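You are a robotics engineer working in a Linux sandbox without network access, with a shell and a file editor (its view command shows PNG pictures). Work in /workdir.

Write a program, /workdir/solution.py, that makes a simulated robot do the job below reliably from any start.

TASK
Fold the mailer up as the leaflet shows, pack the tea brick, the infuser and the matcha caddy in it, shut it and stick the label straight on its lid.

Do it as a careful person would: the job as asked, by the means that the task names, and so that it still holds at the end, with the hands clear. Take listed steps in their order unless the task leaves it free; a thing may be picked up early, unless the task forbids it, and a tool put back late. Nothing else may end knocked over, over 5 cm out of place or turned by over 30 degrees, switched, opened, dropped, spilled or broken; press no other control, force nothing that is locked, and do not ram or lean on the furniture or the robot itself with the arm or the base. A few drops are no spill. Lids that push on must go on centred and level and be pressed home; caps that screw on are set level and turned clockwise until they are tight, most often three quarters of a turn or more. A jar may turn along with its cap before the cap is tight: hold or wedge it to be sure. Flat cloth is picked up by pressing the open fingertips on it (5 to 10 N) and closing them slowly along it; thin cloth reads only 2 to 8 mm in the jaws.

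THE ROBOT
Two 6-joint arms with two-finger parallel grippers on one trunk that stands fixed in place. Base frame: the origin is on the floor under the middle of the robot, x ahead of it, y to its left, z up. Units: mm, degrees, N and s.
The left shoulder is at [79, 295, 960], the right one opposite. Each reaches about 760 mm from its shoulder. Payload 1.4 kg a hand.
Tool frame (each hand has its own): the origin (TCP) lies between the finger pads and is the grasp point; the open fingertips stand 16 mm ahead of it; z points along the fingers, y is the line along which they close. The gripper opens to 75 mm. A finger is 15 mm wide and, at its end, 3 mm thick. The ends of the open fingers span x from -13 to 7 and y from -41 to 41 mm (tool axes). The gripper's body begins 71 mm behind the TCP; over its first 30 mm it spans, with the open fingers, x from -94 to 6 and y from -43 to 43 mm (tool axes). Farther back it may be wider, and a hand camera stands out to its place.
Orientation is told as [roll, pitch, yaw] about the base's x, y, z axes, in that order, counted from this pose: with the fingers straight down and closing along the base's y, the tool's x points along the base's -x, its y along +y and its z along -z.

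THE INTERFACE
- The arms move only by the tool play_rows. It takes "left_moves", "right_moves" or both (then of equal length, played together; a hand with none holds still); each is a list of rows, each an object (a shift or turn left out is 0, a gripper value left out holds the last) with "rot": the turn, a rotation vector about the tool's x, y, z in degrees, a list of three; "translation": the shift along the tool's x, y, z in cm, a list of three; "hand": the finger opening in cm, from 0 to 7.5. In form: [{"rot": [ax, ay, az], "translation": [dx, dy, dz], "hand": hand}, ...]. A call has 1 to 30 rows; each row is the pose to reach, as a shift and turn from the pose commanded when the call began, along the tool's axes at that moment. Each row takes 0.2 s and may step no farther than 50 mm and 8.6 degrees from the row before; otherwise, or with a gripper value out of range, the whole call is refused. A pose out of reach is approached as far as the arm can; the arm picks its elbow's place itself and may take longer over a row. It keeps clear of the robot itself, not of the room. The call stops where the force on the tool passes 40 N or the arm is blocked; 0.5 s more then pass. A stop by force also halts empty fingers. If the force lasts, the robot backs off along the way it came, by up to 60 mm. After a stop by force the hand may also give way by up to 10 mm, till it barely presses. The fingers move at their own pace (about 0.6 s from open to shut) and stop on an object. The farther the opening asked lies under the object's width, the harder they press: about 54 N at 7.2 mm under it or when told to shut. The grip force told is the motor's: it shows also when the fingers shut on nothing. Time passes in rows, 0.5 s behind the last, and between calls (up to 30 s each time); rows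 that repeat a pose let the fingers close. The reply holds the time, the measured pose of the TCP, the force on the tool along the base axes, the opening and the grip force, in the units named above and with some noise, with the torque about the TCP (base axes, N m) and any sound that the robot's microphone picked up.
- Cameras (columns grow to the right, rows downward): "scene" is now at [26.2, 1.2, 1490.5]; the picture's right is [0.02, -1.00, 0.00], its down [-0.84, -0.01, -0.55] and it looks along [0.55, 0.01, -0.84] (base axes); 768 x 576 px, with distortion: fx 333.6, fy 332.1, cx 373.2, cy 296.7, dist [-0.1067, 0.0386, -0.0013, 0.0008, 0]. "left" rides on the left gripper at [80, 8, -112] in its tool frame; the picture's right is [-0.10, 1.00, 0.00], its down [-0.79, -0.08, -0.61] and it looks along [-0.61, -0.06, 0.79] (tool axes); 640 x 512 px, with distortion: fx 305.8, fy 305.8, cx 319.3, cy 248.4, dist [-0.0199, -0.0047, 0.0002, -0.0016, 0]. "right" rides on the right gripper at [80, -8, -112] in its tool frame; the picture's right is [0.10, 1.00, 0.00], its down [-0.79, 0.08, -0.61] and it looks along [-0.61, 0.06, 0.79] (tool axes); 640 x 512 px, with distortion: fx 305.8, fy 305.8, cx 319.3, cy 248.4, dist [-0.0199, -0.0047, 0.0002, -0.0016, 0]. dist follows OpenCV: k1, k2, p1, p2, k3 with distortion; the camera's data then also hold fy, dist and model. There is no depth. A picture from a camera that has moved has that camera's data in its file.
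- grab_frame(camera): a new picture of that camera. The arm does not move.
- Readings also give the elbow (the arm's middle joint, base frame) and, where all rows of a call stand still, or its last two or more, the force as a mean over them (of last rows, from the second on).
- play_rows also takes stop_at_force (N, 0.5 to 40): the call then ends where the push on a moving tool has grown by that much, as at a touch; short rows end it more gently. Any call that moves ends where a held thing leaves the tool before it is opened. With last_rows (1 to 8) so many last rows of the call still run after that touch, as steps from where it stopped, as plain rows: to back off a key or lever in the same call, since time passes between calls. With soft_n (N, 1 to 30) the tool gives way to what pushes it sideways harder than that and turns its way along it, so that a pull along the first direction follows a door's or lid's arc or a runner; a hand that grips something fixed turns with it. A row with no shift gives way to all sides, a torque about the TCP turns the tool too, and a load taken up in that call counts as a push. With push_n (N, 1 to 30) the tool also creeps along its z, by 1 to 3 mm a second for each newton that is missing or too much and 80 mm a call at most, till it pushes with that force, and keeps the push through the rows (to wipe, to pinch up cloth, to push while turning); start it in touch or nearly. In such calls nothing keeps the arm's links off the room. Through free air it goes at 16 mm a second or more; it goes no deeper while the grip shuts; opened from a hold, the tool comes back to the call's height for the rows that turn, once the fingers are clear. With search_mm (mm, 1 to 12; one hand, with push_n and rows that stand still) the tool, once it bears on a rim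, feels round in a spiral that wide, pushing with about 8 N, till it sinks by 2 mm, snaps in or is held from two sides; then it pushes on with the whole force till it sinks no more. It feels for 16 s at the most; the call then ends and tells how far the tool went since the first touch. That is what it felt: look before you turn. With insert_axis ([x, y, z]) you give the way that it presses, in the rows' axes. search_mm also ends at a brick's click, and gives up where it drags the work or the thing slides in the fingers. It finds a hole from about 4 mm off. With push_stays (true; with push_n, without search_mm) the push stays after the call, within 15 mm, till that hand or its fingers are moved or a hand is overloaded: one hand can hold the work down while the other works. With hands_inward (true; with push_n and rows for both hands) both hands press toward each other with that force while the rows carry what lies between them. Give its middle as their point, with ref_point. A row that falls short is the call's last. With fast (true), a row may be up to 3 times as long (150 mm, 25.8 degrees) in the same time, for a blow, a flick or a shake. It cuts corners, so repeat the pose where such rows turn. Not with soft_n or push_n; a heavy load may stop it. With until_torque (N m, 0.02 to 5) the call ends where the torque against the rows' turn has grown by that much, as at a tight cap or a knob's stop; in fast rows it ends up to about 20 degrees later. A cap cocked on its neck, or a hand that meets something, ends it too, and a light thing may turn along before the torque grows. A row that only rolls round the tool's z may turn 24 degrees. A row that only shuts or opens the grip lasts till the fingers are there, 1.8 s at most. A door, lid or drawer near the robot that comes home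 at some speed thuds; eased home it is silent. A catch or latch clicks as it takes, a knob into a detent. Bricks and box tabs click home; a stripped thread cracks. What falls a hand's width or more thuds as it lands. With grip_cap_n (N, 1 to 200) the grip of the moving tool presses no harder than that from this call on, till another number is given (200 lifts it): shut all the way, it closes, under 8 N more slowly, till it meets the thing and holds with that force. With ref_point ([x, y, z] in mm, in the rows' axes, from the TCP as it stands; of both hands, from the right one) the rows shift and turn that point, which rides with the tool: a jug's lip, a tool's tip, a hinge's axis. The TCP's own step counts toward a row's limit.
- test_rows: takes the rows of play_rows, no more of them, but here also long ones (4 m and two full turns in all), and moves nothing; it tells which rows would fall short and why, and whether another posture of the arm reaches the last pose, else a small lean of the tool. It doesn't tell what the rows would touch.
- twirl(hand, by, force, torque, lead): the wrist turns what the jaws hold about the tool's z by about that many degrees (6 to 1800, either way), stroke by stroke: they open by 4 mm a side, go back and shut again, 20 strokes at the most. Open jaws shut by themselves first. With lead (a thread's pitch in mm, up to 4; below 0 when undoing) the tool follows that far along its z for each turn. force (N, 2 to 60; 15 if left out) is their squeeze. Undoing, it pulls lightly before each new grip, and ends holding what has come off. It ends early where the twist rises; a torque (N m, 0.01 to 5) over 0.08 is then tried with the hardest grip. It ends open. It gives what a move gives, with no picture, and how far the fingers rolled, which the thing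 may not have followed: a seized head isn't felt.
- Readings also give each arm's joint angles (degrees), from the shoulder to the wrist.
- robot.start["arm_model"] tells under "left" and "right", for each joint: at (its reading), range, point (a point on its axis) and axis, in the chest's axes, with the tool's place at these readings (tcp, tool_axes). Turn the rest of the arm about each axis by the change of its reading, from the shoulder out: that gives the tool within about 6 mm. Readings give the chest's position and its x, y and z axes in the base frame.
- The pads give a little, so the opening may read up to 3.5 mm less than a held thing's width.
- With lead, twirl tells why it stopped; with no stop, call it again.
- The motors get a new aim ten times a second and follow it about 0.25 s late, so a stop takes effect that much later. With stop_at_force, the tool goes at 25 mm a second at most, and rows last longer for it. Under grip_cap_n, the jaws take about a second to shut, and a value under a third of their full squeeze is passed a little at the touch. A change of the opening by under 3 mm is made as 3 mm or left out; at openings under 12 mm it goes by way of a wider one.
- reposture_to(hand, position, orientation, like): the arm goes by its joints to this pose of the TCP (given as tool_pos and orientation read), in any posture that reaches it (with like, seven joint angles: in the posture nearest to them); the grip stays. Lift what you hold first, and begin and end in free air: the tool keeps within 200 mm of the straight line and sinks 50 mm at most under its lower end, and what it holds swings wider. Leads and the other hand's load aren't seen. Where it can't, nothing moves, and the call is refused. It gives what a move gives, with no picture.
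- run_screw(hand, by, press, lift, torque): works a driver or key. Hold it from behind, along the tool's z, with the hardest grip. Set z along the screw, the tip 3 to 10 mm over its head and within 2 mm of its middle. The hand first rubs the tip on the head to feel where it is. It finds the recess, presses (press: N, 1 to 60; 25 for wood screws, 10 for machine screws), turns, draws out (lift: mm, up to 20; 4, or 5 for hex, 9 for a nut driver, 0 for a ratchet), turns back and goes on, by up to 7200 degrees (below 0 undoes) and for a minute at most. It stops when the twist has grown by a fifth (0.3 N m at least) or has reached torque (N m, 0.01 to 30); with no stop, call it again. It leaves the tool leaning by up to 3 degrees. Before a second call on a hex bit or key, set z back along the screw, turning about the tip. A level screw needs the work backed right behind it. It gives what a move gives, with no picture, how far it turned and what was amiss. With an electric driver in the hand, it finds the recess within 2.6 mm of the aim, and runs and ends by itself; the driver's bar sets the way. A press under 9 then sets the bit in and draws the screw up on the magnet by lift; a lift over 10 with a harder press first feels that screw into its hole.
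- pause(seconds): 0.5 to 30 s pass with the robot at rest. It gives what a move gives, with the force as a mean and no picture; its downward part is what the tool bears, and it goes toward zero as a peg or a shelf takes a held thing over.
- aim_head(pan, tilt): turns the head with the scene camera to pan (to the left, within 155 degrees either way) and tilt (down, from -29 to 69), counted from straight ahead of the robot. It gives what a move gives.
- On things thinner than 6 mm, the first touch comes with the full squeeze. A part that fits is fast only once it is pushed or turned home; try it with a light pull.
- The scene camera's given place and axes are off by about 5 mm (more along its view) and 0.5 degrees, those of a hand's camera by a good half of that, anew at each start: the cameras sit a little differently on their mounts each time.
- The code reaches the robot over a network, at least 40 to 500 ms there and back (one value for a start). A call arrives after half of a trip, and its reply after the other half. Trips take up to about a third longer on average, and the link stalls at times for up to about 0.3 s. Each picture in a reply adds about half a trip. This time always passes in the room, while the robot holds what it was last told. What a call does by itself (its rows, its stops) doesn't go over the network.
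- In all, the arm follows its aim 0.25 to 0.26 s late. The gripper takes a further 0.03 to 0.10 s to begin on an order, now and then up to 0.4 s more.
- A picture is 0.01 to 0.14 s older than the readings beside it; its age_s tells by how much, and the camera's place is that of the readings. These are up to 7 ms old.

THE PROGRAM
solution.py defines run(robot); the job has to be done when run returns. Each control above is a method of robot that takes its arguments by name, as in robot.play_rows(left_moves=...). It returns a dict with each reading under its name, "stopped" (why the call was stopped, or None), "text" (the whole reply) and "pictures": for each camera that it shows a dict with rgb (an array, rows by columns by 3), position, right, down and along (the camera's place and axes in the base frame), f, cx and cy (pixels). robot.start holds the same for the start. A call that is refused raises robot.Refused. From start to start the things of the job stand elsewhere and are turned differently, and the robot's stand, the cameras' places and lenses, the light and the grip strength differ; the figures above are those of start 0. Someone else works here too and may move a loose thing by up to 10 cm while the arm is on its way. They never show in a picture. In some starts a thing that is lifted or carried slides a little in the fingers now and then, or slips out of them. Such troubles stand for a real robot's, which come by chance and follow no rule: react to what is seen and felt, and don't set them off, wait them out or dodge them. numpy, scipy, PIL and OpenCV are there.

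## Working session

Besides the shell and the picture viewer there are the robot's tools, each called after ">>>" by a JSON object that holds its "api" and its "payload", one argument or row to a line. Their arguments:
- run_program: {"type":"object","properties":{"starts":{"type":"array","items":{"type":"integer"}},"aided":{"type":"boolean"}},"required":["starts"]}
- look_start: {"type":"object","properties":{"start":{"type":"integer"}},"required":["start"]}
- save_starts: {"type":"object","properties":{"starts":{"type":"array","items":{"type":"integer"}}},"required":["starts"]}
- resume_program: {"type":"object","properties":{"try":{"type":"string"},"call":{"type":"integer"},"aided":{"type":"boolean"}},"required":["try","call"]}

Start 0 reads:
t: 0.0
left_tool_pos: [324.9, 223.7, 993.9]
left_orientation: [-0.8, -0.6, -0.1]
left_ft_force: [-0.1, 0.0, 0.0]
left_moment: [-0.02, 0.0, -0.01]
left_opening: 75.0
left_gripper_force: 0.0
left_joint angles: [13.6, 9.4, 0.0, 91.0, 78.8, 89.3, 13.5]
left_elbow: [122.1, 285.1, 1219.8]
right_tool_pos: [269.8, -46.7, 957.1]
right_orientation: [0.0, -0.5, 0.3]
right_ft_force: [0.8, 0.1, 0.0]
right_moment: [0.03, 0.02, 0.02]
right_opening: 75.0
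right_gripper_force: 0.0
right_joint angles: [45.1, 18.9, 0.0, 87.7, 73.1, 90.3, 44.8]
right_elbow: [134.0, -225.1, 1210.0]
chest position: [-0.1, -0.0, 960.0]
chest axes: [[1.0, 0.0, 0.0], [0.0, 1.0, 0.0], [0.0, 0.0, 1.0]]
head pan, tilt: [1.0, 56.7]
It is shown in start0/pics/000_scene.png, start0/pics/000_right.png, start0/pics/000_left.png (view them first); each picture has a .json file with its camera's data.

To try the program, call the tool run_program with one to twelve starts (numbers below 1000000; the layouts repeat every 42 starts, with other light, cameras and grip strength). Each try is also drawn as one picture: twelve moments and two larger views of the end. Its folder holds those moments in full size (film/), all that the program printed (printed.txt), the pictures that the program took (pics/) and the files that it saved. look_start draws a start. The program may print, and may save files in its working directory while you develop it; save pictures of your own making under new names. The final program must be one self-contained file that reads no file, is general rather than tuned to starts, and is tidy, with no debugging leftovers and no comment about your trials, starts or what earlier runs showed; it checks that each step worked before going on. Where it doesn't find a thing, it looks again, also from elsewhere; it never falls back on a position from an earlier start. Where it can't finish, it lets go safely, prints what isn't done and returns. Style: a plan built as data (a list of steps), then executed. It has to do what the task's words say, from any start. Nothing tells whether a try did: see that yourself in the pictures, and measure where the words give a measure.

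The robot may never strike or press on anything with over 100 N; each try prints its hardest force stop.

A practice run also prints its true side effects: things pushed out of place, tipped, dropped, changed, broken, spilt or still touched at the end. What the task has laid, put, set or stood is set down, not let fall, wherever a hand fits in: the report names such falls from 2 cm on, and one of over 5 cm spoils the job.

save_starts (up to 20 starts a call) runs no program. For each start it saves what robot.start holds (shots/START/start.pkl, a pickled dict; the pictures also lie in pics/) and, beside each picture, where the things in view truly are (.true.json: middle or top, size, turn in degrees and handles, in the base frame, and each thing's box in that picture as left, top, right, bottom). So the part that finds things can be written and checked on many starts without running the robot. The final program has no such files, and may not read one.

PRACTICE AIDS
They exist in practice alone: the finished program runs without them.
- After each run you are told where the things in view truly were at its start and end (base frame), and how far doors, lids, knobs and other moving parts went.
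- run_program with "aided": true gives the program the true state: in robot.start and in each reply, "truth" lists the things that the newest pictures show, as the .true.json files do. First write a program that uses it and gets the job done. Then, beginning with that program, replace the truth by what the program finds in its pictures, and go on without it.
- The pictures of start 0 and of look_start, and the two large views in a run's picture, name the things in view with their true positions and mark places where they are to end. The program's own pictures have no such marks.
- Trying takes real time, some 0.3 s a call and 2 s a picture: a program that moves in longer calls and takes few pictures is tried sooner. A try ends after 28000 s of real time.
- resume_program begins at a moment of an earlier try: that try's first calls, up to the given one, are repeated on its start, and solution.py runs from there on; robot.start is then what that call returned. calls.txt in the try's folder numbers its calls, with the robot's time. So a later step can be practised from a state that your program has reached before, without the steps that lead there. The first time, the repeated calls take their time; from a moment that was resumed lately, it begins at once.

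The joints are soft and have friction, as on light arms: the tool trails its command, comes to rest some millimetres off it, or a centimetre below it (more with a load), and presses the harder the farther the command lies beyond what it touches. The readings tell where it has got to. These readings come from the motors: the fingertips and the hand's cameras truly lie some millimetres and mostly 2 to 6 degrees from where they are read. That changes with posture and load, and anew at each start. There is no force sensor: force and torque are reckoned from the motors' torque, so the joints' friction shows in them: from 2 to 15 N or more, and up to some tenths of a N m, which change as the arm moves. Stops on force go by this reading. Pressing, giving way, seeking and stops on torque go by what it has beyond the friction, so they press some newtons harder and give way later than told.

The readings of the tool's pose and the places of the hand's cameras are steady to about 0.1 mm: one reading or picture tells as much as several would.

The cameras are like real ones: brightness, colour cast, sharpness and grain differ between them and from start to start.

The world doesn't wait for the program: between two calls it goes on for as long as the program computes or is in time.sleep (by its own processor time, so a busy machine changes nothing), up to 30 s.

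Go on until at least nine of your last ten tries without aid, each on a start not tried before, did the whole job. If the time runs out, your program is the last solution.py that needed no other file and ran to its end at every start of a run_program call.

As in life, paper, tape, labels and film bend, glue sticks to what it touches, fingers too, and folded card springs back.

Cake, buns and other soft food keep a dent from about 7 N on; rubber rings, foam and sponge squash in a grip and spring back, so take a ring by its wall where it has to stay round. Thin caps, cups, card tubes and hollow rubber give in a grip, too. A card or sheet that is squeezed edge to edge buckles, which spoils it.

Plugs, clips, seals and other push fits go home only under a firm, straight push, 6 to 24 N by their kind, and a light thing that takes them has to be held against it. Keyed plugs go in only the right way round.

```bash
cd /workdir; ls -laR . | head -50; cat start0/pics/*.json; nproc; free -g; python3 -c "import cv2, scipy, numpy; print(cv2.__version__, scipy.__version__, numpy.__version__)"; python3 --version
```

```text
.:
total 16
drwxr-xr-x  4 agent agent 4096 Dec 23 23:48 .
drwxr-xr-x 22 root  root  4096 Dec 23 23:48 ..
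drwxr-xr-x  2 agent agent 4096 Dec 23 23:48 pics
drwxr-xr-x  3 agent agent 4096 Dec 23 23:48 start0

./pics:
total 8
drwxr-xr-x 2 agent agent 4096 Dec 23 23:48 .
drwxr-xr-x 4 agent agent 4096 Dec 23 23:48 ..

./start0:
total 12
drwxr-xr-x 3 agent agent 4096 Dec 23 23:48 .
drwxr-xr-x 4 agent agent 4096 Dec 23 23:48 ..
drwxr-xr-x 2 agent agent 4096 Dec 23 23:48 pics

./start0/pics:
total 1384
drwxr-xr-x 2 agent agent   4096 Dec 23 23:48 .
drwxr-xr-x 3 agent agent   4096 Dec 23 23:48 ..
-rw-r--r-- 1 agent agent    277 Jan  1  1970 000_left.json
-rw-r--r-- 1 agent agent 366522 Jan  1  1970 000_left.png
-rw-r--r-- 1 agent agent    277 Jan  1  1970 000_right.json
-rw-r--r-- 1 agent agent 409891 Jan  1  1970 000_right.png
-rw-r--r-- 1 agent agent    271 Jan  1  1970 000_scene.json
-rw-r--r-- 1 agent agent 614040 Jan  1  1970 000_scene.png
{"position": [244.1, 234.0, 1103.9], "right": [0.0991, 0.995, -0.0139], "down": [0.7805, -0.0691, 0.6214], "along": [0.6172, -0.0724, -0.7834], "f": 305.8, "cx": 319.3, "cy": 248.4, "fy": 305.8, "dist": [-0.0199, -0.0047, 0.0002, -0.0016, 0], "model": "radial", "age_s": 0.038}{"position": [189.1, -54.8, 1068.2], "right": [-0.1022, 0.9947, -0.0008], "down": [0.7814, 0.0808, 0.6188], "along": [0.6156, 0.0626, -0.7856], "f": 305.8, "cx": 319.3, "cy": 248.4, "fy": 305.8, "dist": [-0.0199, -0.0047, 0.0002, -0.0016, 0], "model": "radial", "age_s": 0.044}{"position": [26.2, 1.2, 1490.5], "right": [0.0171, -0.9999, 0.0], "down": [-0.8359, -0.0143, -0.5488], "along": [0.5487, 0.0094, -0.836], "f": 333.6, "cx": 373.2, "cy": 296.7, "fy": 332.1, "dist": [-0.1067, 0.0386, -0.0013, 0.0008, 0], "model": "radial", "age_s": 0.038}2
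               total        used        free      shared  buff/cache   available
Mem:               3           0           3           0           0           3
Swap:              0           0           0
4.12.0 1.16.1 2.3.5
Python 3.13.15
```

View /workdir/start0/pics/000_scene.png

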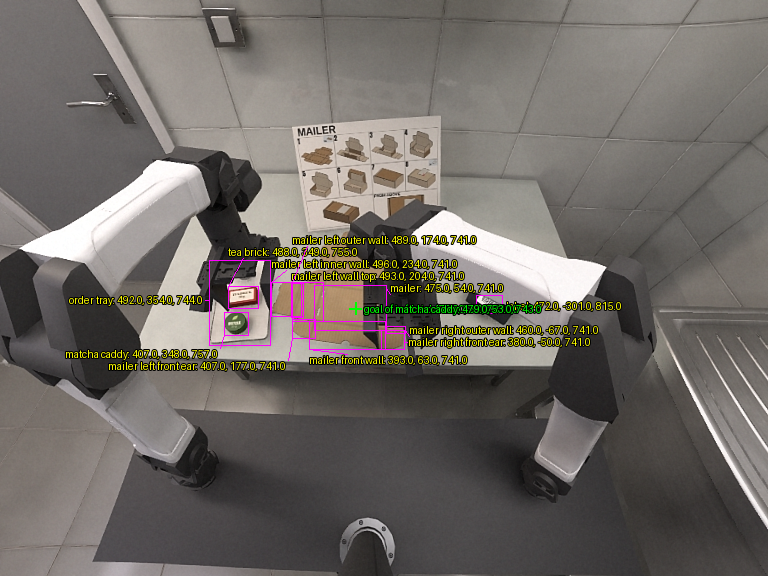

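View /workdir/start0/pics/000_right.png

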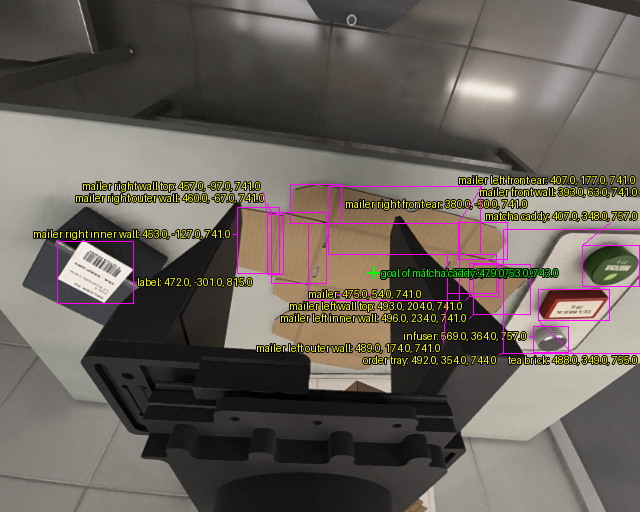

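View /workdir/start0/pics/000_left.png

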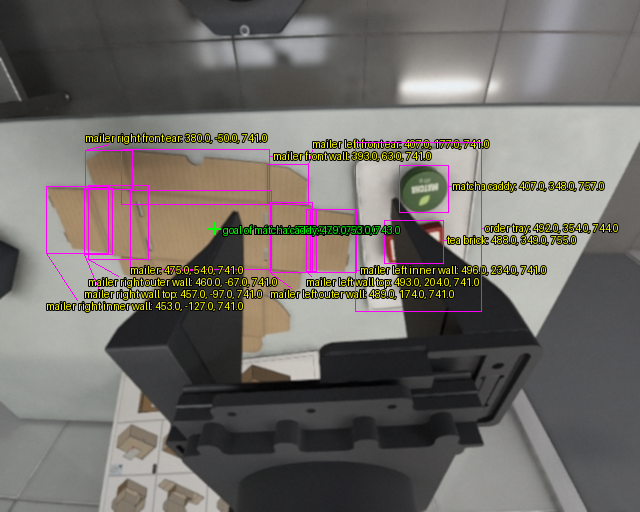

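>>> {"api": "save_starts", "payload": {
  "starts": [0,1,2,3,4,5,6,7,8,9,10,11,12,13,14,15,16,17,18,19]
}}

```text
shots/0: start.pkl, pics/000_scene.true.json, pics/000_right.true.json, pics/000_left.true.json
shots/1: start.pkl, pics/000_scene.true.json, pics/000_right.true.json, pics/000_left.true.json
shots/2: start.pkl, pics/000_scene.true.json, pics/000_right.true.json, pics/000_left.true.json
shots/3: start.pkl, pics/000_scene.true.json, pics/000_right.true.json, pics/000_left.true.json
shots/4: start.pkl, pics/000_scene.true.json, pics/000_right.true.json, pics/000_left.true.json
shots/5: start.pkl, pics/000_scene.true.json, pics/000_right.true.json, pics/000_left.true.json
shots/6: start.pkl, pics/000_scene.true.json, pics/000_right.true.json, pics/000_left.true.json
shots/7: start.pkl, pics/000_scene.true.json, pics/000_right.true.json, pics/000_left.true.json
shots/8: start.pkl, pics/000_scene.true.json, pics/000_right.true.json, pics/000_left.true.json
shots/9: start.pkl, pics/000_scene.true.json, pics/000_right.true.json, pics/000_left.true.json
shots/10: start.pkl, pics/000_scene.true.json, pics/000_right.true.json, pics/000_left.true.json
shots/11: start.pkl, pics/000_scene.true.json, pics/000_right.true.json, pics/000_left.true.json
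shots/12: start.pkl, pics/000_scene.true.json, pics/000_right.true.json, pics/000_left.true.json
shots/13: start.pkl, pics/000_scene.true.json, pics/000_right.true.json, pics/000_left.true.json
shots/14: start.pkl, pics/000_scene.true.json, pics/000_right.true.json, pics/000_left.true.json
shots/15: start.pkl, pics/000_scene.true.json, pics/000_right.true.json, pics/000_left.true.json
shots/16: start.pkl, pics/000_scene.true.json, pics/000_right.true.json, pics/000_left.true.json
shots/17: start.pkl, pics/000_scene.true.json, pics/000_right.true.json, pics/000_left.true.json
shots/18: start.pkl, pics/000_scene.true.json, pics/000_right.true.json, pics/000_left.true.json
shots/19: start.pkl, pics/000_scene.true.json, pics/000_right.true.json, pics/000_left.true.json
```

```bash
cd /workdir; ls -la shots/0 shots/0/pics; cat shots/0/pics/000_right.true.json; echo; python3 -c "
import pickle
d=pickle.load(open('shots/0/start.pkl','rb'))
for k,v in d.items():
    if k=='pictures':
        for c,p in v.items(): print(c,{a:(b if a!='rgb' else b.shape) for a,b in p.items()})
    else: print(k,':',v)
"
```

```text
shots/0:
total 3236
drwxr-xr-x  3 agent agent    4096 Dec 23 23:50 .
drwxr-xr-x 22 agent agent    4096 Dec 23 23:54 ..
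drwxr-xr-x  2 agent agent    4096 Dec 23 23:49 pics
-rw-r--r--  1 agent agent 3298183 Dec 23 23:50 start.pkl

shots/0/pics:
total 1384
drwxr-xr-x 2 agent agent   4096 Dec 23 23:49 .
drwxr-xr-x 3 agent agent   4096 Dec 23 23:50 ..
-rw-r--r-- 1 agent agent    277 Jan  1  1970 000_left.json
-rw-r--r-- 1 agent agent 357455 Jan  1  1970 000_left.png
-rw-r--r-- 1 agent agent   3130 Jan  1  1970 000_left.true.json
-rw-r--r-- 1 agent agent    277 Jan  1  1970 000_right.json
-rw-r--r-- 1 agent agent 400389 Jan  1  1970 000_right.png
-rw-r--r-- 1 agent agent   3191 Jan  1  1970 000_right.true.json
-rw-r--r-- 1 agent agent    271 Jan  1  1970 000_scene.json
-rw-r--r-- 1 agent agent 619397 Jan  1  1970 000_scene.png
-rw-r--r-- 1 agent agent   3105 Jan  1  1970 000_scene.true.json
{"time_s": 0.0, "things": [{"name": "mailer", "centre": [475.0, 54.0, 741.0], "size": [186.0, 111.0, 3.0], "yaw": -97.0, "tilt": 0, "foot_top_z": [740.0, 743.0], "box": [308, 223, 459, 300]}, {"name": "tea brick", "centre": [488.0, 349.0, 755.0], "size": [76.0, 46.0, 19.0], "yaw": -79.0, "tilt": 0, "foot_top_z": [746.0, 765.0], "box": [538, 289, 609, 320]}, {"name": "mailer inside", "top": [479.0, 53.0, 743.0], "size": [142.0, 84.0], "yaw": -97.0}, {"name": "infuser", "centre": [569.0, 364.0, 757.0], "size": [44.0, 44.0, 23.0], "yaw": -83.0, "tilt": 0, "foot_top_z": [746.0, 769.0], "box": [533, 326, 568, 352]}, {"name": "matcha caddy", "centre": [407.0, 348.0, 757.0], "size": [55.0, 55.0, 22.0], "yaw": -83.0, "tilt": 0, "foot_top_z": [746.0, 768.0], "box": [582, 245, 639, 286]}, {"name": "label", "centre": [472.0, -301.0, 815.0], "size": [58.0, 86.0, 0.0], "yaw": -129.0, "tilt": 0, "foot_top_z": [814.0, 816.0], "box": [57, 241, 133, 303]}, {"name": "mailer right front ear", "centre": [380.0, -50.0, 741.0],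 "handles": [[382.0, -70.0, 741.0]], "moves": "turns", "axis": [-0.99, 0.12, 0.0], "pivot": [381.0, -26.0, 741.0], "now": -0.0, "shut_open": [90.0, 0.0], "box": [290, 184, 341, 223]}, {"name": "mailer front wall", "centre": [393.0, 63.0, 741.0], "moves": "turns", "axis": [0.12, 0.99, 0.0], "pivot": [420.0, 60.0, 741.0], "now": 0.0, "shut_open": [90.0, 0.0], "box": [328, 186, 480, 254]}, {"name": "mailer left front ear", "centre": [407.0, 177.0, 741.0], "handles": [[413.0, 195.0, 741.0]], "moves": "turns", "axis": [0.99, -0.12, 0.0], "pivot": [402.0, 153.0, 741.0], "now": -0.0, "shut_open": [90.0, 0.0], "box": [458, 222, 507, 259]}, {"name": "mailer right outer wall", "centre": [460.0, -67.0, 741.0], "moves": "turns", "axis": [-0.99, 0.12, 0.0], "pivot": [464.0, -39.0, 741.0], "now": -0.0, "shut_open": [90.0, 0.0], "box": [271, 212, 326, 283]}, {"name": "mailer right wall top", "centre": [457.0, -97.0, 741.0], "moves": "turns", "axis": [-0.99, 0.12, 0.0], "pivot": [457.0, -94.0, 741.0], "now": 0.0, "shut_open": [90.0, 0.0], "box": [267, 214, 283, 274]}, {"name": "mailer right inner wall", "centre": [453.0, -127.0, 741.0], "handles": [[451.0, -146.0, 741.0]], "moves": "turns", "axis": [-0.99, 0.12, 0.0], "pivot": [456.0, -100.0, 741.0], "now": 0.0, "shut_open": [90.0, 0.0], "box": [237, 207, 279, 273]}, {"name": "mailer left wall top", "centre": [493.0, 204.0, 741.0], "moves": "turns", "axis": [0.99, -0.12, 0.0], "pivot": [492.0, 201.0, 741.0], "now": 0.0, "shut_open": [90.0, 0.0], "box": [469, 263, 498, 296]}, {"name": "mailer left inner wall", "centre": [496.0, 234.0, 741.0], "handles": [[499.0, 254.0, 741.0]], "moves": "turns", "axis": [0.99, -0.12, 0.0], "pivot": [493.0, 208.0, 741.0], "now": 0.0, "shut_open": [90.0, 0.0], "box": [473, 264, 530, 314]}, {"name": "mailer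 left outer wall", "centre": [489.0, 174.0, 741.0], "moves": "turns", "axis": [0.99, -0.12, 0.0], "pivot": [486.0, 146.0, 741.0], "now": -0.0, "shut_open": [90.0, 0.0], "box": [447, 254, 496, 293]}, {"name": "order tray", "centre": [492.0, 354.0, 744.0], "size": [150.0, 260.0, 9.0], "yaw": -83.0, "tilt": 0, "foot_top_z": [740.0, 749.0], "box": [503, 229, 659, 353]}]}
stopped : None
text : t: 0.0
left_tool_pos: [324.9, 223.7, 993.9]
left_orientation: [-0.8, -0.6, -0.1]
left_ft_force: [-0.1, 0.0, 0.0]
left_moment: [-0.02, 0.0, -0.01]
left_opening: 75.0
left_gripper_force: 0.0
left_joint angles: [13.6, 9.4, 0.0, 91.0, 78.8, 89.3, 13.5]
left_elbow: [122.1, 285.1, 1219.8]
right_tool_pos: [269.8, -46.7, 957.1]
right_orientation: [0.0, -0.5, 0.3]
right_ft_force: [0.8, 0.1, 0.0]
right_moment: [0.03, 0.02, 0.02]
right_opening: 75.0
right_gripper_force: 0.0
right_joint angles: [45.1, 18.9, 0.0, 87.7, 73.1, 90.3, 44.8]
right_elbow: [134.0, -225.1, 1210.0]
chest position: [-0.1, -0.0, 960.0]
chest axes: [[1.0, 0.0, 0.0], [0.0, 1.0, 0.0], [0.0, 0.0, 1.0]]
head pan, tilt: [1.0, 56.7]
t : 0.0
left_tool_pos : [324.9, 223.7, 993.9]
left_orientation : [-0.8, -0.6, -0.1]
left_ft_force : [-0.1, 0.0, 0.0]
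left_moment : [-0.02, 0.0, -0.01]
left_opening : 75.0
left_gripper_force : 0.0
left_joint angles : [13.6, 9.4, 0.0, 91.0, 78.8, 89.3, 13.5]
left_elbow : [122.1, 285.1, 1219.8]
right_tool_pos : [269.8, -46.7, 957.1]
right_orientation : [0.0, -0.5, 0.3]
right_ft_force : [0.8, 0.1, 0.0]
right_moment : [0.03, 0.02, 0.02]
right_opening : 75.0
right_gripper_force : 0.0
right_joint angles : [45.1, 18.9, 0.0, 87.7, 73.1, 90.3, 44.8]
right_elbow : [134.0, -225.1, 1210.0]
chest position : [-0.1, -0.0, 960.0]
chest axes : [[1.0, 0.0, 0.0], [0.0, 1.0, 0.0], [0.0, 0.0, 1.0]]
head pan, tilt : [1.0, 56.7]
scene {'position': array([2.6200e+01, 1.2000e+00, 1.4905e+03]), 'right': array([ 0.0171, -0.9999,  0.    ]), 'down': array([-0.8359, -0.0143, -0.5488]), 'along': array([ 0.5487,  0.0094, -0.836 ]), 'f': 333.6, 'cx': 373.2, 'cy': 296.7, 'fy': 332.1, 'dist': array([-0.1067,  0.0386, -0.0013,  0.0008,  0.    ]), 'model': 'radial', 'age_s': 0.038, 'rgb': (576, 768, 3)}
right {'position': array([ 189.1,  -54.8, 1068.2]), 'right': array([-1.022e-01,  9.947e-01, -8.000e-04]), 'down': array([0.7814, 0.0808, 0.6188]), 'along': array([ 0.6156,  0.0626, -0.7856]), 'f': 305.8, 'cx': 319.3, 'cy': 248.4, 'fy': 305.8, 'dist': array([-0.0199, -0.0047,  0.0002, -0.0016,  0.    ]), 'model': 'radial', 'age_s': 0.044, 'rgb': (512, 640, 3)}
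left {'position': array([ 244.1,  234. , 1103.9]), 'right': array([ 0.0991,  0.995 , -0.0139]), 'down': array([ 0.7805, -0.0691,  0.6214]), 'along': array([ 0.6172, -0.0724, -0.7834]), 'f': 305.8, 'cx': 319.3, 'cy': 248.4, 'fy': 305.8, 'dist': array([-0.0199, -0.0047,  0.0002, -0.0016,  0.    ]), 'model': 'radial', 'age_s': 0.038, 'rgb': (512, 640, 3)}
arm_model : {'left': {'at': [13.57, 9.44, 0.0, 91.04, 78.76, 89.32, 13.5], 'range': [[-148.0, 173.0], [-88.0, 118.0], [0.0, 0.0], [2.0, 175.0], [-88.0, 88.0], [2.0, 178.0], [-118.0, 118.0]], 'point': [[60.0, 300.0, -40.9], [79.4, 295.3, 0.0], [79.4, 295.3, 0.0], [121.5, 285.1, 260.4], [366.4, 226.0, 274.8], [405.7, 216.6, 201.3], [367.6, 225.3, 165.5]], 'axis': [[0.0, 0.0, -1.0], [0.2346, 0.9721, 0.0], [0.0, 0.0, 0.0], [0.2346, 0.9721, 0.0], [0.2346, 0.9721, 0.0], [0.972, -0.2346, 0.0131], [-0.0099, 0.0146, 0.9998]], 'slides': [False, False, False, False, False, False, False], 'tcp': [325.0, 223.5, 34.1], 'tool_axes': [[-1.0, 0.0011, -0.01], [0.0013, 0.9999, -0.0146], [0.0099, -0.0146, -0.9998]]}, 'right': {'at': [45.11, 18.85, 0.0, 87.71, 73.08, 90.31, 44.82], 'range': [[-148.0, 173.0], [-88.0, 118.0], [0.0, 0.0], [2.0, 175.0], [-88.0, 88.0], [2.0, 178.0], [-118.0, 118.0]], 'point': [[60.0, -300.0, -40.9], [74.1, -285.8, 0.0], [74.1, -285.8, 0.0], [134.3, -225.4, 249.8], [312.1, -46.9, 237.5], [340.3, -18.6, 163.8], [312.7, -46.5, 128.2]], 'axis': [[0.0, 0.0, 1.0], [-0.7085, 0.7057, 0.0], [0.0, 0.0, 0.0], [-0.7085, 0.7057, 0.0], [-0.7085, 0.7057, 0.0], [-0.7057, -0.7085, -0.0063], [0.0083, 0.0006, -1.0]], 'slides': [False, False, False, False, False, False, False], 'tcp': [269.8, -46.7, -3.1], 'tool_axes': [[-1.0, -0.0051, -0.0083], [-0.0051, 1.0, 0.0006], [0.0083, 0.0006, -1.0]]}}
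```

```bash
cd /workdir; python3 -c "
import json,glob
for s in range(20):
    T={}
    for c in ['scene','left','right']:
        for t in json.load(open(f'shots/{s}/pics/000_{c}.true.json'))['things']:
            T[t['name']]=t
    print(s, ' | '.join(f\"{n.split()[-1]} {[int(v) for v in T[n]['centre']]} {[int(v) for v in T[n]['size']]} {int(T[n]['yaw'])}\" for n in ['mailer','order tray','tea brick','infuser','matcha caddy','label'] if n in T))
    if s==0: N=set()
    N|=set(T)
print(N)
"
python3 -c "
from PIL import Image
im=Image.new('RGB',(1600,1200))
for s in range(12):
    a=Image.open(f'/workdir/shots/{s}/pics/000_scene.png').crop((150,80,650,420)).resize((533,300))
    im.paste(a,((s%3)*533,(s//3)*300))
im.save('/tmp/a.png')
"
```

```text
0 mailer [475, 54, 741] [186, 111, 3] -97 | tray [492, 354, 744] [150, 260, 9] -83 | brick [488, 349, 755] [76, 46, 19] -79 | infuser [569, 364, 757] [44, 44, 23] -83 | caddy [407, 348, 757] [55, 55, 22] -83 | label [472, -301, 815] [58, 86, 0] -129
1 mailer [392, -33, 741] [186, 111, 3] -89 | tray [470, 349, 744] [150, 260, 9] -79 | brick [466, 345, 755] [76, 46, 19] -75 | infuser [546, 365, 757] [44, 44, 23] -79 | caddy [386, 338, 757] [55, 55, 22] -79 | label [458, -340, 815] [58, 86, 0] -92
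2 mailer [456, -72, 741] [186, 111, 3] -107 | tray [494, 301, 744] [150, 260, 9] 105 | brick [497, 306, 755] [76, 46, 19] 109 | infuser [418, 281, 757] [44, 44, 23] 105 | caddy [577, 319, 757] [55, 55, 22] 105 | label [522, -370, 815] [58, 86, 0] -98
3 mailer [284, -55, 741] [186, 111, 3] -71 | brick [408, 300, 755] [76, 46, 19] 76 | infuser [328, 322, 757] [44, 44, 23] 72 | caddy [482, 267, 757] [55, 55, 22] 72 | label [299, -394, 815] [58, 86, 0] -84
4 mailer [442, -27, 741] [186, 111, 3] -95 | tray [538, 325, 744] [150, 260, 9] -97 | brick [533, 321, 755] [76, 46, 19] -93 | infuser [616, 316, 757] [44, 44, 23] -97 | caddy [454, 339, 757] [55, 55, 22] -97 | label [450, -351, 815] [58, 86, 0] -58
5 mailer [302, 72, 741] [186, 111, 3] -120 | tray [389, 372, 744] [150, 260, 9] -103 | brick [383, 369, 755] [76, 46, 19] -99 | infuser [465, 354, 757] [44, 44, 23] -103 | caddy [307, 396, 757] [55, 55, 22] -103 | label [368, -267, 815] [58, 86, 0] -126
6 mailer [332, 151, 741] [186, 111, 3] -96 | brick [434, 441, 755] [76, 46, 19] -90 | infuser [517, 439, 757] [44, 44, 23] -94 | caddy [355, 456, 757] [55, 55, 22] -94 | label [355, -217, 815] [58, 86, 0] -95
7 mailer [458, 55, 741] [186, 111, 3] -111 | tray [523, 423, 744] [150, 260, 9] -95 | brick [517, 420, 755] [76, 46, 19] -91 | infuser [600, 416, 757] [44, 44, 23] -95 | caddy [439, 436, 757] [55, 55, 22] -95 | label [519, -245, 815] [58, 86, 0] -115
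8 mailer [405, 65, 741] [186, 111, 3] -75 | tray [505, 436, 744] [150, 260, 9] 95 | brick [510, 440, 755] [76, 46, 19] 99 | infuser [427, 429, 757] [44, 44, 23] 95 | caddy [590, 438, 757] [55, 55, 22] 95 | label [457, -222, 815] [58, 86, 0] -74
9 mailer [401, 38, 741] [186, 111, 3] -87 | brick [457, 336, 755] [76, 46, 19] -79 | infuser [538, 350, 757] [44, 44, 23] -83 | caddy [376, 334, 757] [55, 55, 22] -83 | label [418, -314, 815] [58, 86, 0] -117
10 mailer [396, -19, 741] [186, 111, 3] -104 | tray [438, 374, 744] [150, 260, 9] 177 | brick [434, 379, 755] [76, 46, 19] -179 | infuser [434, 296, 757] [44, 44, 23] 177 | caddy [447, 459, 757] [55, 55, 22] 177 | label [398, -332, 815] [58, 86, 0] -65
11 mailer [457, 84, 741] [186, 111, 3] -101 | tray [488, 423, 744] [150, 260, 9] 68 | brick [494, 425, 755] [76, 46, 19] 72 | infuser [415, 452, 757] [44, 44, 23] 68 | caddy [565, 387, 757] [55, 55, 22] 68 | label [473, -270, 815] [58, 86, 0] -89
12 mailer [367, 49, 741] [186, 111, 3] -62 | brick [468, 413, 755] [76, 46, 19] 77 | infuser [388, 434, 757] [44, 44, 23] 73 | caddy [542, 381, 757] [55, 55, 22] 73 | label [388, -300, 815] [58, 86, 0] -86
13 mailer [327, 62, 741] [186, 111, 3] -103 | brick [436, 382, 755] [76, 46, 19] -100 | infuser [518, 365, 757] [44, 44, 23] -104 | caddy [361, 410, 757] [55, 55, 22] -104 | label [423, -315, 815] [58, 86, 0] -72
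14 mailer [350, -131, 741] [186, 111, 3] -89 | tray [369, 275, 744] [150, 260, 9] -53 | brick [367, 269, 755] [76, 46, 19] -49 | infuser [431, 322, 757] [44, 44, 23] -53 | caddy [298, 228, 757] [55, 55, 22] -53 | label [357, -416, 815] [58, 86, 0] -94
15 mailer [384, 51, 741] [186, 111, 3] -93 | tray [501, 401, 744] [150, 260, 9] -128 | brick [495, 400, 755] [76, 46, 19] -124 | infuser [563, 353, 757] [44, 44, 23] -128 | caddy [437, 456, 757] [55, 55, 22] -128 | label [409, -244, 815] [58, 86, 0] -110
16 mailer [342, 9, 741] [186, 111, 3] -108 | tray [400, 308, 744] [150, 260, 9] -80 | brick [396, 303, 755] [76, 46, 19] -76 | infuser [477, 321, 757] [44, 44, 23] -80 | caddy [315, 299, 757] [55, 55, 22] -80 | label [403, -376, 815] [58, 86, 0] -63
17 mailer [326, -70, 741] [186, 111, 3] -83 | brick [425, 303, 755] [76, 46, 19] -94 | infuser [508, 295, 757] [44, 44, 23] -98 | caddy [347, 324, 757] [55, 55, 22] -98 | label [407, -410, 815] [58, 86, 0] -82
18 mailer [313, 32, 741] [186, 111, 3] -82 | brick [408, 429, 755] [76, 46, 19] 157 | infuser [374, 353, 757] [44, 44, 23] 153 | caddy [452, 496, 757] [55, 55, 22] 153 | label [359, -304, 815] [58, 86, 0] -88
19 mailer [311, -13, 741] [186, 111, 3] -94 | brick [368, 274, 755] [76, 46, 19] -89 | infuser [451, 273, 757] [44, 44, 23] -93 | caddy [289, 287, 757] [55, 55, 22] -93 | label [376, -376, 815] [58, 86, 0] -117
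{'mailer right inner wall', 'label feeder', 'order tray', 'mailer', 'mailer front wall', 'mailer right lid wing', 'mailer right back ear', 'mailer right front ear', 'mailer lid', 'mailer right wall top', 'mailer back wall', 'mailer left front ear', 'mailer right outer wall', 'mailer left lid wing', 'mailer left back ear', 'label', 'mailer left inner wall', 'tea brick', 'infuser', 'matcha caddy', 'mailer inside', 'mailer left wall top', 'mailer left outer wall'}
```

View /tmp/a.png

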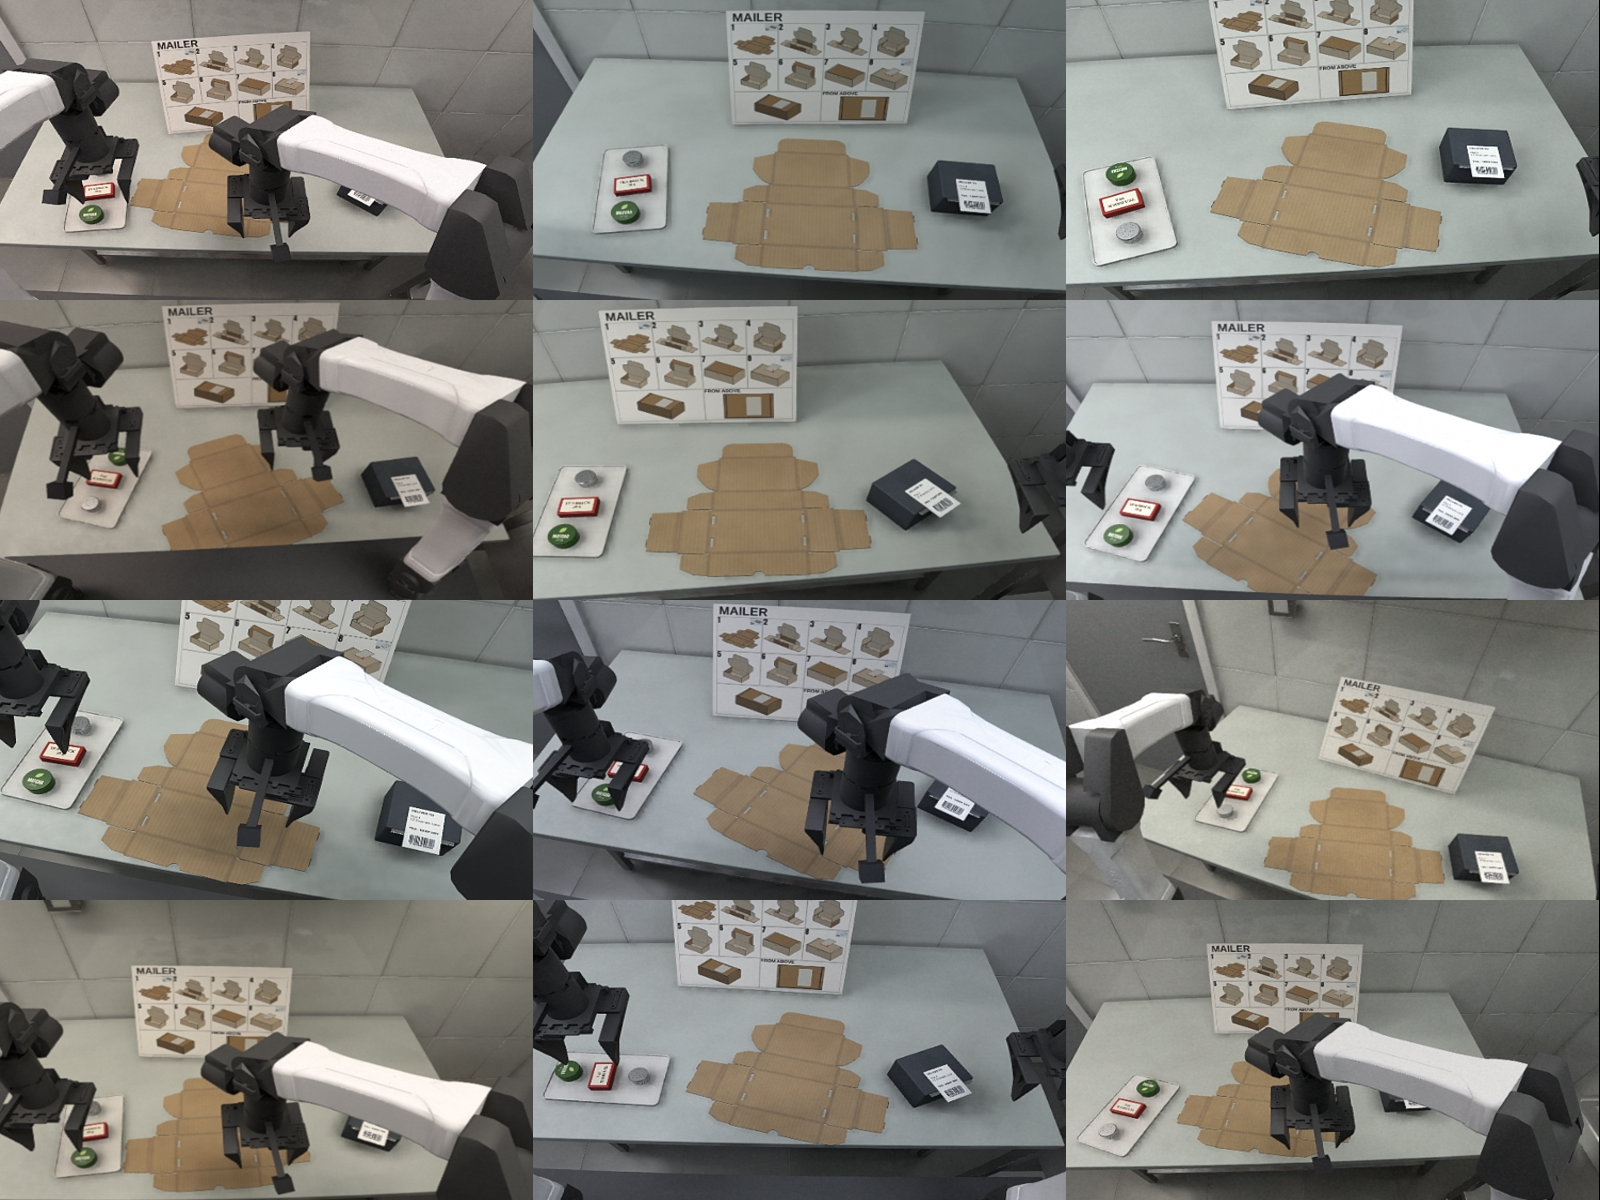

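```bash
cd /workdir; python3 -c "
import json
for t in json.load(open('shots/1/pics/000_scene.true.json'))['things']: 
    t.pop('box',0); print(t)
import pickle
for s in [1,2,4,6,10]:
    d=pickle.load(open(f'shots/{s}/start.pkl','rb'))
    print(s,d['left_tool_pos'],d['right_tool_pos'],d['left_orientation'],d['right_orientation'],d['head pan, tilt'],d['chest position'],[(c,p['rgb'].shape,p['f'],p['position']) for c,p in d['pictures'].items()])
"
python3 -c "
from PIL import Image
a=Image.open('/workdir/shots/4/pics/000_scene.png').crop((200,80,410,230)).resize((1470,1050),Image.LANCZOS)
a.save('/tmp/a.png')
a=Image.open('/workdir/shots/4/pics/000_scene.png').crop((245,225,485,405)).resize((1200,900),Image.LANCZOS)
a.save('/tmp/b.png')
"
```

```text
{'name': 'mailer', 'centre': [392.0, -33.0, 741.0], 'size': [186.0, 111.0, 3.0], 'yaw': -89.0, 'tilt': 0, 'foot_top_z': [740.0, 743.0]}
{'name': 'tea brick', 'centre': [466.0, 345.0, 755.0], 'size': [76.0, 46.0, 19.0], 'yaw': -75.0, 'tilt': 0, 'foot_top_z': [746.0, 765.0]}
{'name': 'mailer inside', 'top': [396.0, -33.0, 743.0], 'size': [142.0, 84.0], 'yaw': -89.0}
{'name': 'infuser', 'centre': [546.0, 365.0, 757.0], 'size': [44.0, 44.0, 23.0], 'yaw': -79.0, 'tilt': 0, 'foot_top_z': [746.0, 769.0]}
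{'name': 'matcha caddy', 'centre': [386.0, 338.0, 757.0], 'size': [55.0, 55.0, 22.0], 'yaw': -79.0, 'tilt': 0, 'foot_top_z': [746.0, 768.0]}
{'name': 'label', 'centre': [458.0, -340.0, 815.0], 'size': [58.0, 86.0, 0.0], 'yaw': -92.0, 'tilt': 0, 'foot_top_z': [814.0, 816.0]}
{'name': 'label feeder', 'centre': [498.0, -341.0, 777.0], 'size': [120.0, 118.0, 75.0], 'yaw': -92.0, 'tilt': 0, 'foot_top_z': [740.0, 815.0]}
{'name': 'mailer right inner wall', 'centre': [396.0, -215.0, 741.0], 'handles': [[396.0, -235.0, 741.0]], 'moves': 'turns', 'axis': [-1.0, -0.02, 0.0], 'pivot': [395.0, -188.0, 741.0], 'now': 0.0, 'shut_open': [90.0, 0.0]}
{'name': 'mailer right wall top', 'centre': [395.0, -185.0, 741.0], 'moves': 'turns', 'axis': [-1.0, -0.02, 0.0], 'pivot': [395.0, -182.0, 741.0], 'now': 0.0, 'shut_open': [90.0, 0.0]}
{'name': 'order tray', 'centre': [470.0, 349.0, 744.0], 'size': [150.0, 260.0, 9.0], 'yaw': -79.0, 'tilt': 0, 'foot_top_z': [740.0, 749.0]}
{'name': 'mailer right front ear', 'centre': [313.0, -149.0, 741.0], 'handles': [[317.0, -168.0, 741.0]], 'moves': 'turns', 'axis': [-1.0, -0.02, 0.0], 'pivot': [310.0, -125.0, 741.0], 'now': -0.0, 'shut_open': [90.0, 0.0]}
{'name': 'mailer right outer wall', 'centre': [395.0, -154.0, 741.0], 'moves': 'turns', 'axis': [-1.0, -0.02, 0.0], 'pivot': [394.0, -127.0, 741.0], 'now': -0.0, 'shut_open': [90.0, 0.0]}
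{'name': 'mailer right back ear', 'centre': [476.0, -146.0, 741.0], 'handles': [[473.0, -165.0, 741.0]], 'moves': 'turns', 'axis': [-1.0, -0.02, 0.0], 'pivot': [478.0, -121.0, 741.0], 'now': 0.0, 'shut_open': [90.0, 0.0]}
{'name': 'mailer front wall', 'centre': [309.0, -35.0, 741.0], 'moves': 'turns', 'axis': [-0.02, 1.0, 0.0], 'pivot': [336.0, -35.0, 741.0], 'now': 0.0, 'shut_open': [90.0, 0.0]}
1 [277.5, 572.1, 956.7] [291.1, -419.5, 977.7] [0.9, 0.1, 0.2] [-0.6, 0.0, -0.2] [4.4, 59.0] [-0.2, -0.0, 960.1] [('scene', (576, 768, 3), 389.7, array([  23.5,    5.4, 1487.8])), ('right', (512, 640, 3), 305.8, array([ 210.8, -425.6, 1089.8])), ('left', (512, 640, 3), 305.8, array([ 197. ,  578.4, 1067.5]))]
2 [248.7, 485.1, 954.7] [277.6, -443.7, 955.4] [0.6, 0.1, 0.2] [-0.6, 0.3, -0.2] [-4.2, 57.2] [-0.1, -0.2, 960.0] [('scene', (576, 768, 3), 437.8, array([  25.5,   -5.3, 1489.9])), ('right', (512, 640, 3), 305.8, array([ 198. , -450.1, 1068. ])), ('left', (512, 640, 3), 305.8, array([ 168.1,  491.6, 1065.9]))]
4 [234.8, 491.5, 984.6] [286.4, -428.6, 958.1] [0.6, 0.0, 0.0] [-0.8, -0.1, -0.4] [-6.2, 55.0] [0.1, 0.0, 960.0] [('scene', (576, 768, 3), 425.5, array([  27.7,   -8. , 1492.8])), ('right', (512, 640, 3), 305.8, array([ 206.5, -434.3, 1069.7])), ('left', (512, 640, 3), 305.8, array([ 155.3,  498.7, 1095.5]))]
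6 [310.3, 345.6, 996.2] [270.8, 37.9, 957.2] [-0.4, -0.2, -0.6] [0.1, -0.4, 0.4] [12.0, 61.1] [-0.1, 0.1, 960.1] [('scene', (576, 768, 3), 438.5, array([  19.6,   14. , 1485.2])), ('right', (512, 640, 3), 305.8, array([ 190.1,   29.4, 1068.6])), ('left', (512, 640, 3), 305.8, array([ 230. ,  355.7, 1106.4]))]
10 [318.5, 273.5, 1020.3] [296.8, -407.4, 954.1] [0.0, -0.1, 0.1] [-0.6, 0.2, -0.2] [1.3, 62.7] [-0.0, -0.1, 960.1] [('scene', (576, 768, 3), 369.5, array([  19.1,    1.5, 1483.4])), ('right', (512, 640, 3), 305.8, array([ 217.7, -413.7, 1065.9])), ('left', (512, 640, 3), 305.8, array([ 239.1,  281.2, 1131.3]))]
```

View /tmp/a.png

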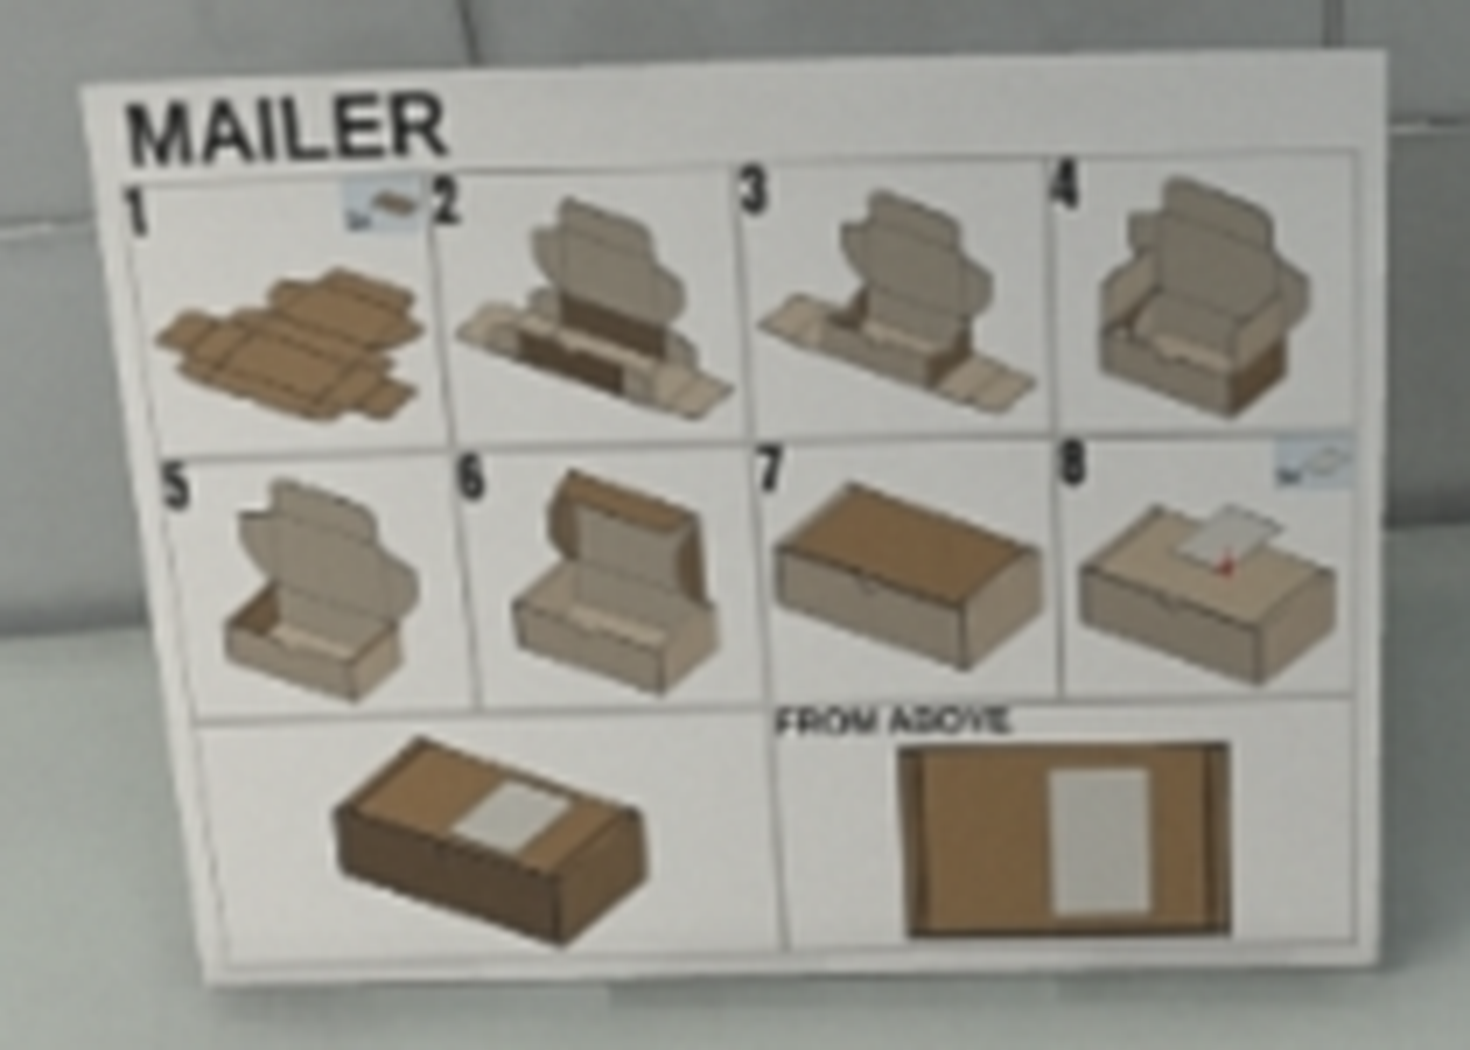

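View /tmp/b.png

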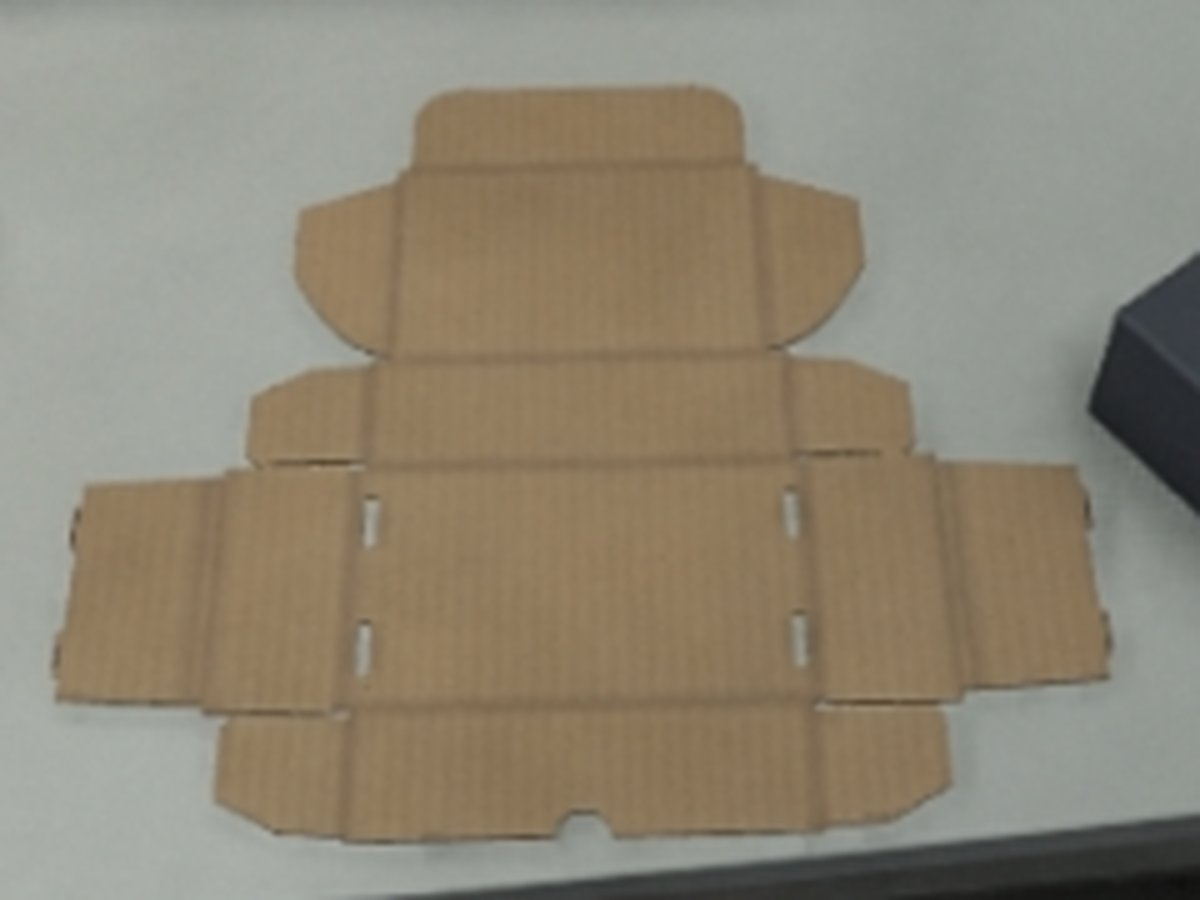

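```bash
cd /workdir; pip list 2>/dev/null | head -40; mkdir -p dev; cat > solution.py <<'EOF'
import numpy as np, time, pickle, os
from scipy.spatial.transform import Rotation as Rot
R0=np.diag([-1.,1,-1])
def ori2R(o): return Rot.from_euler('xyz',o,degrees=True).as_matrix()@R0
def R2ori(R): return Rot.from_matrix(R@R0.T).as_euler('xyz',degrees=True)
def run(robot):
    t0=time.time()
    print([k for k in robot.start])
    r=robot.play_rows(left_moves=[{"translation":[0,0,1]},{"translation":[0,0,2]}])
    print(time.time()-t0, list(r), list(r['pictures'])); print(r['text'])
    r=robot.grab_frame(camera='scene'); print(time.time()-t0, list(r), list(r['pictures'])); print(r['text']); print(r.get('truth'))
    r=robot.test_rows(left_moves=[{"translation":[-50,0,10]}]); print(r['text'])
    r=robot.reposture_to(hand='left',position=[540,70,900],orientation=[0,-35,-10]); print(time.time()-t0,r['text'])
    robot.grab_frame(camera='left')
    robot.grab_frame(camera='scene')
    r=robot.reposture_to(hand='left',position=[380,0,900],orientation=[0,15,-10]); print(time.time()-t0,r['text'])
    r=robot.grab_frame(camera='left');print(r.get('truth'))
    r=robot.reposture_to(hand='left',position=[250,30,1250],orientation=[0,-90,-90]); print(time.time()-t0,r['text'])
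    robot.grab_frame(camera='scene')
    print(time.time()-t0)
EOF
```

```text
(no output)
```

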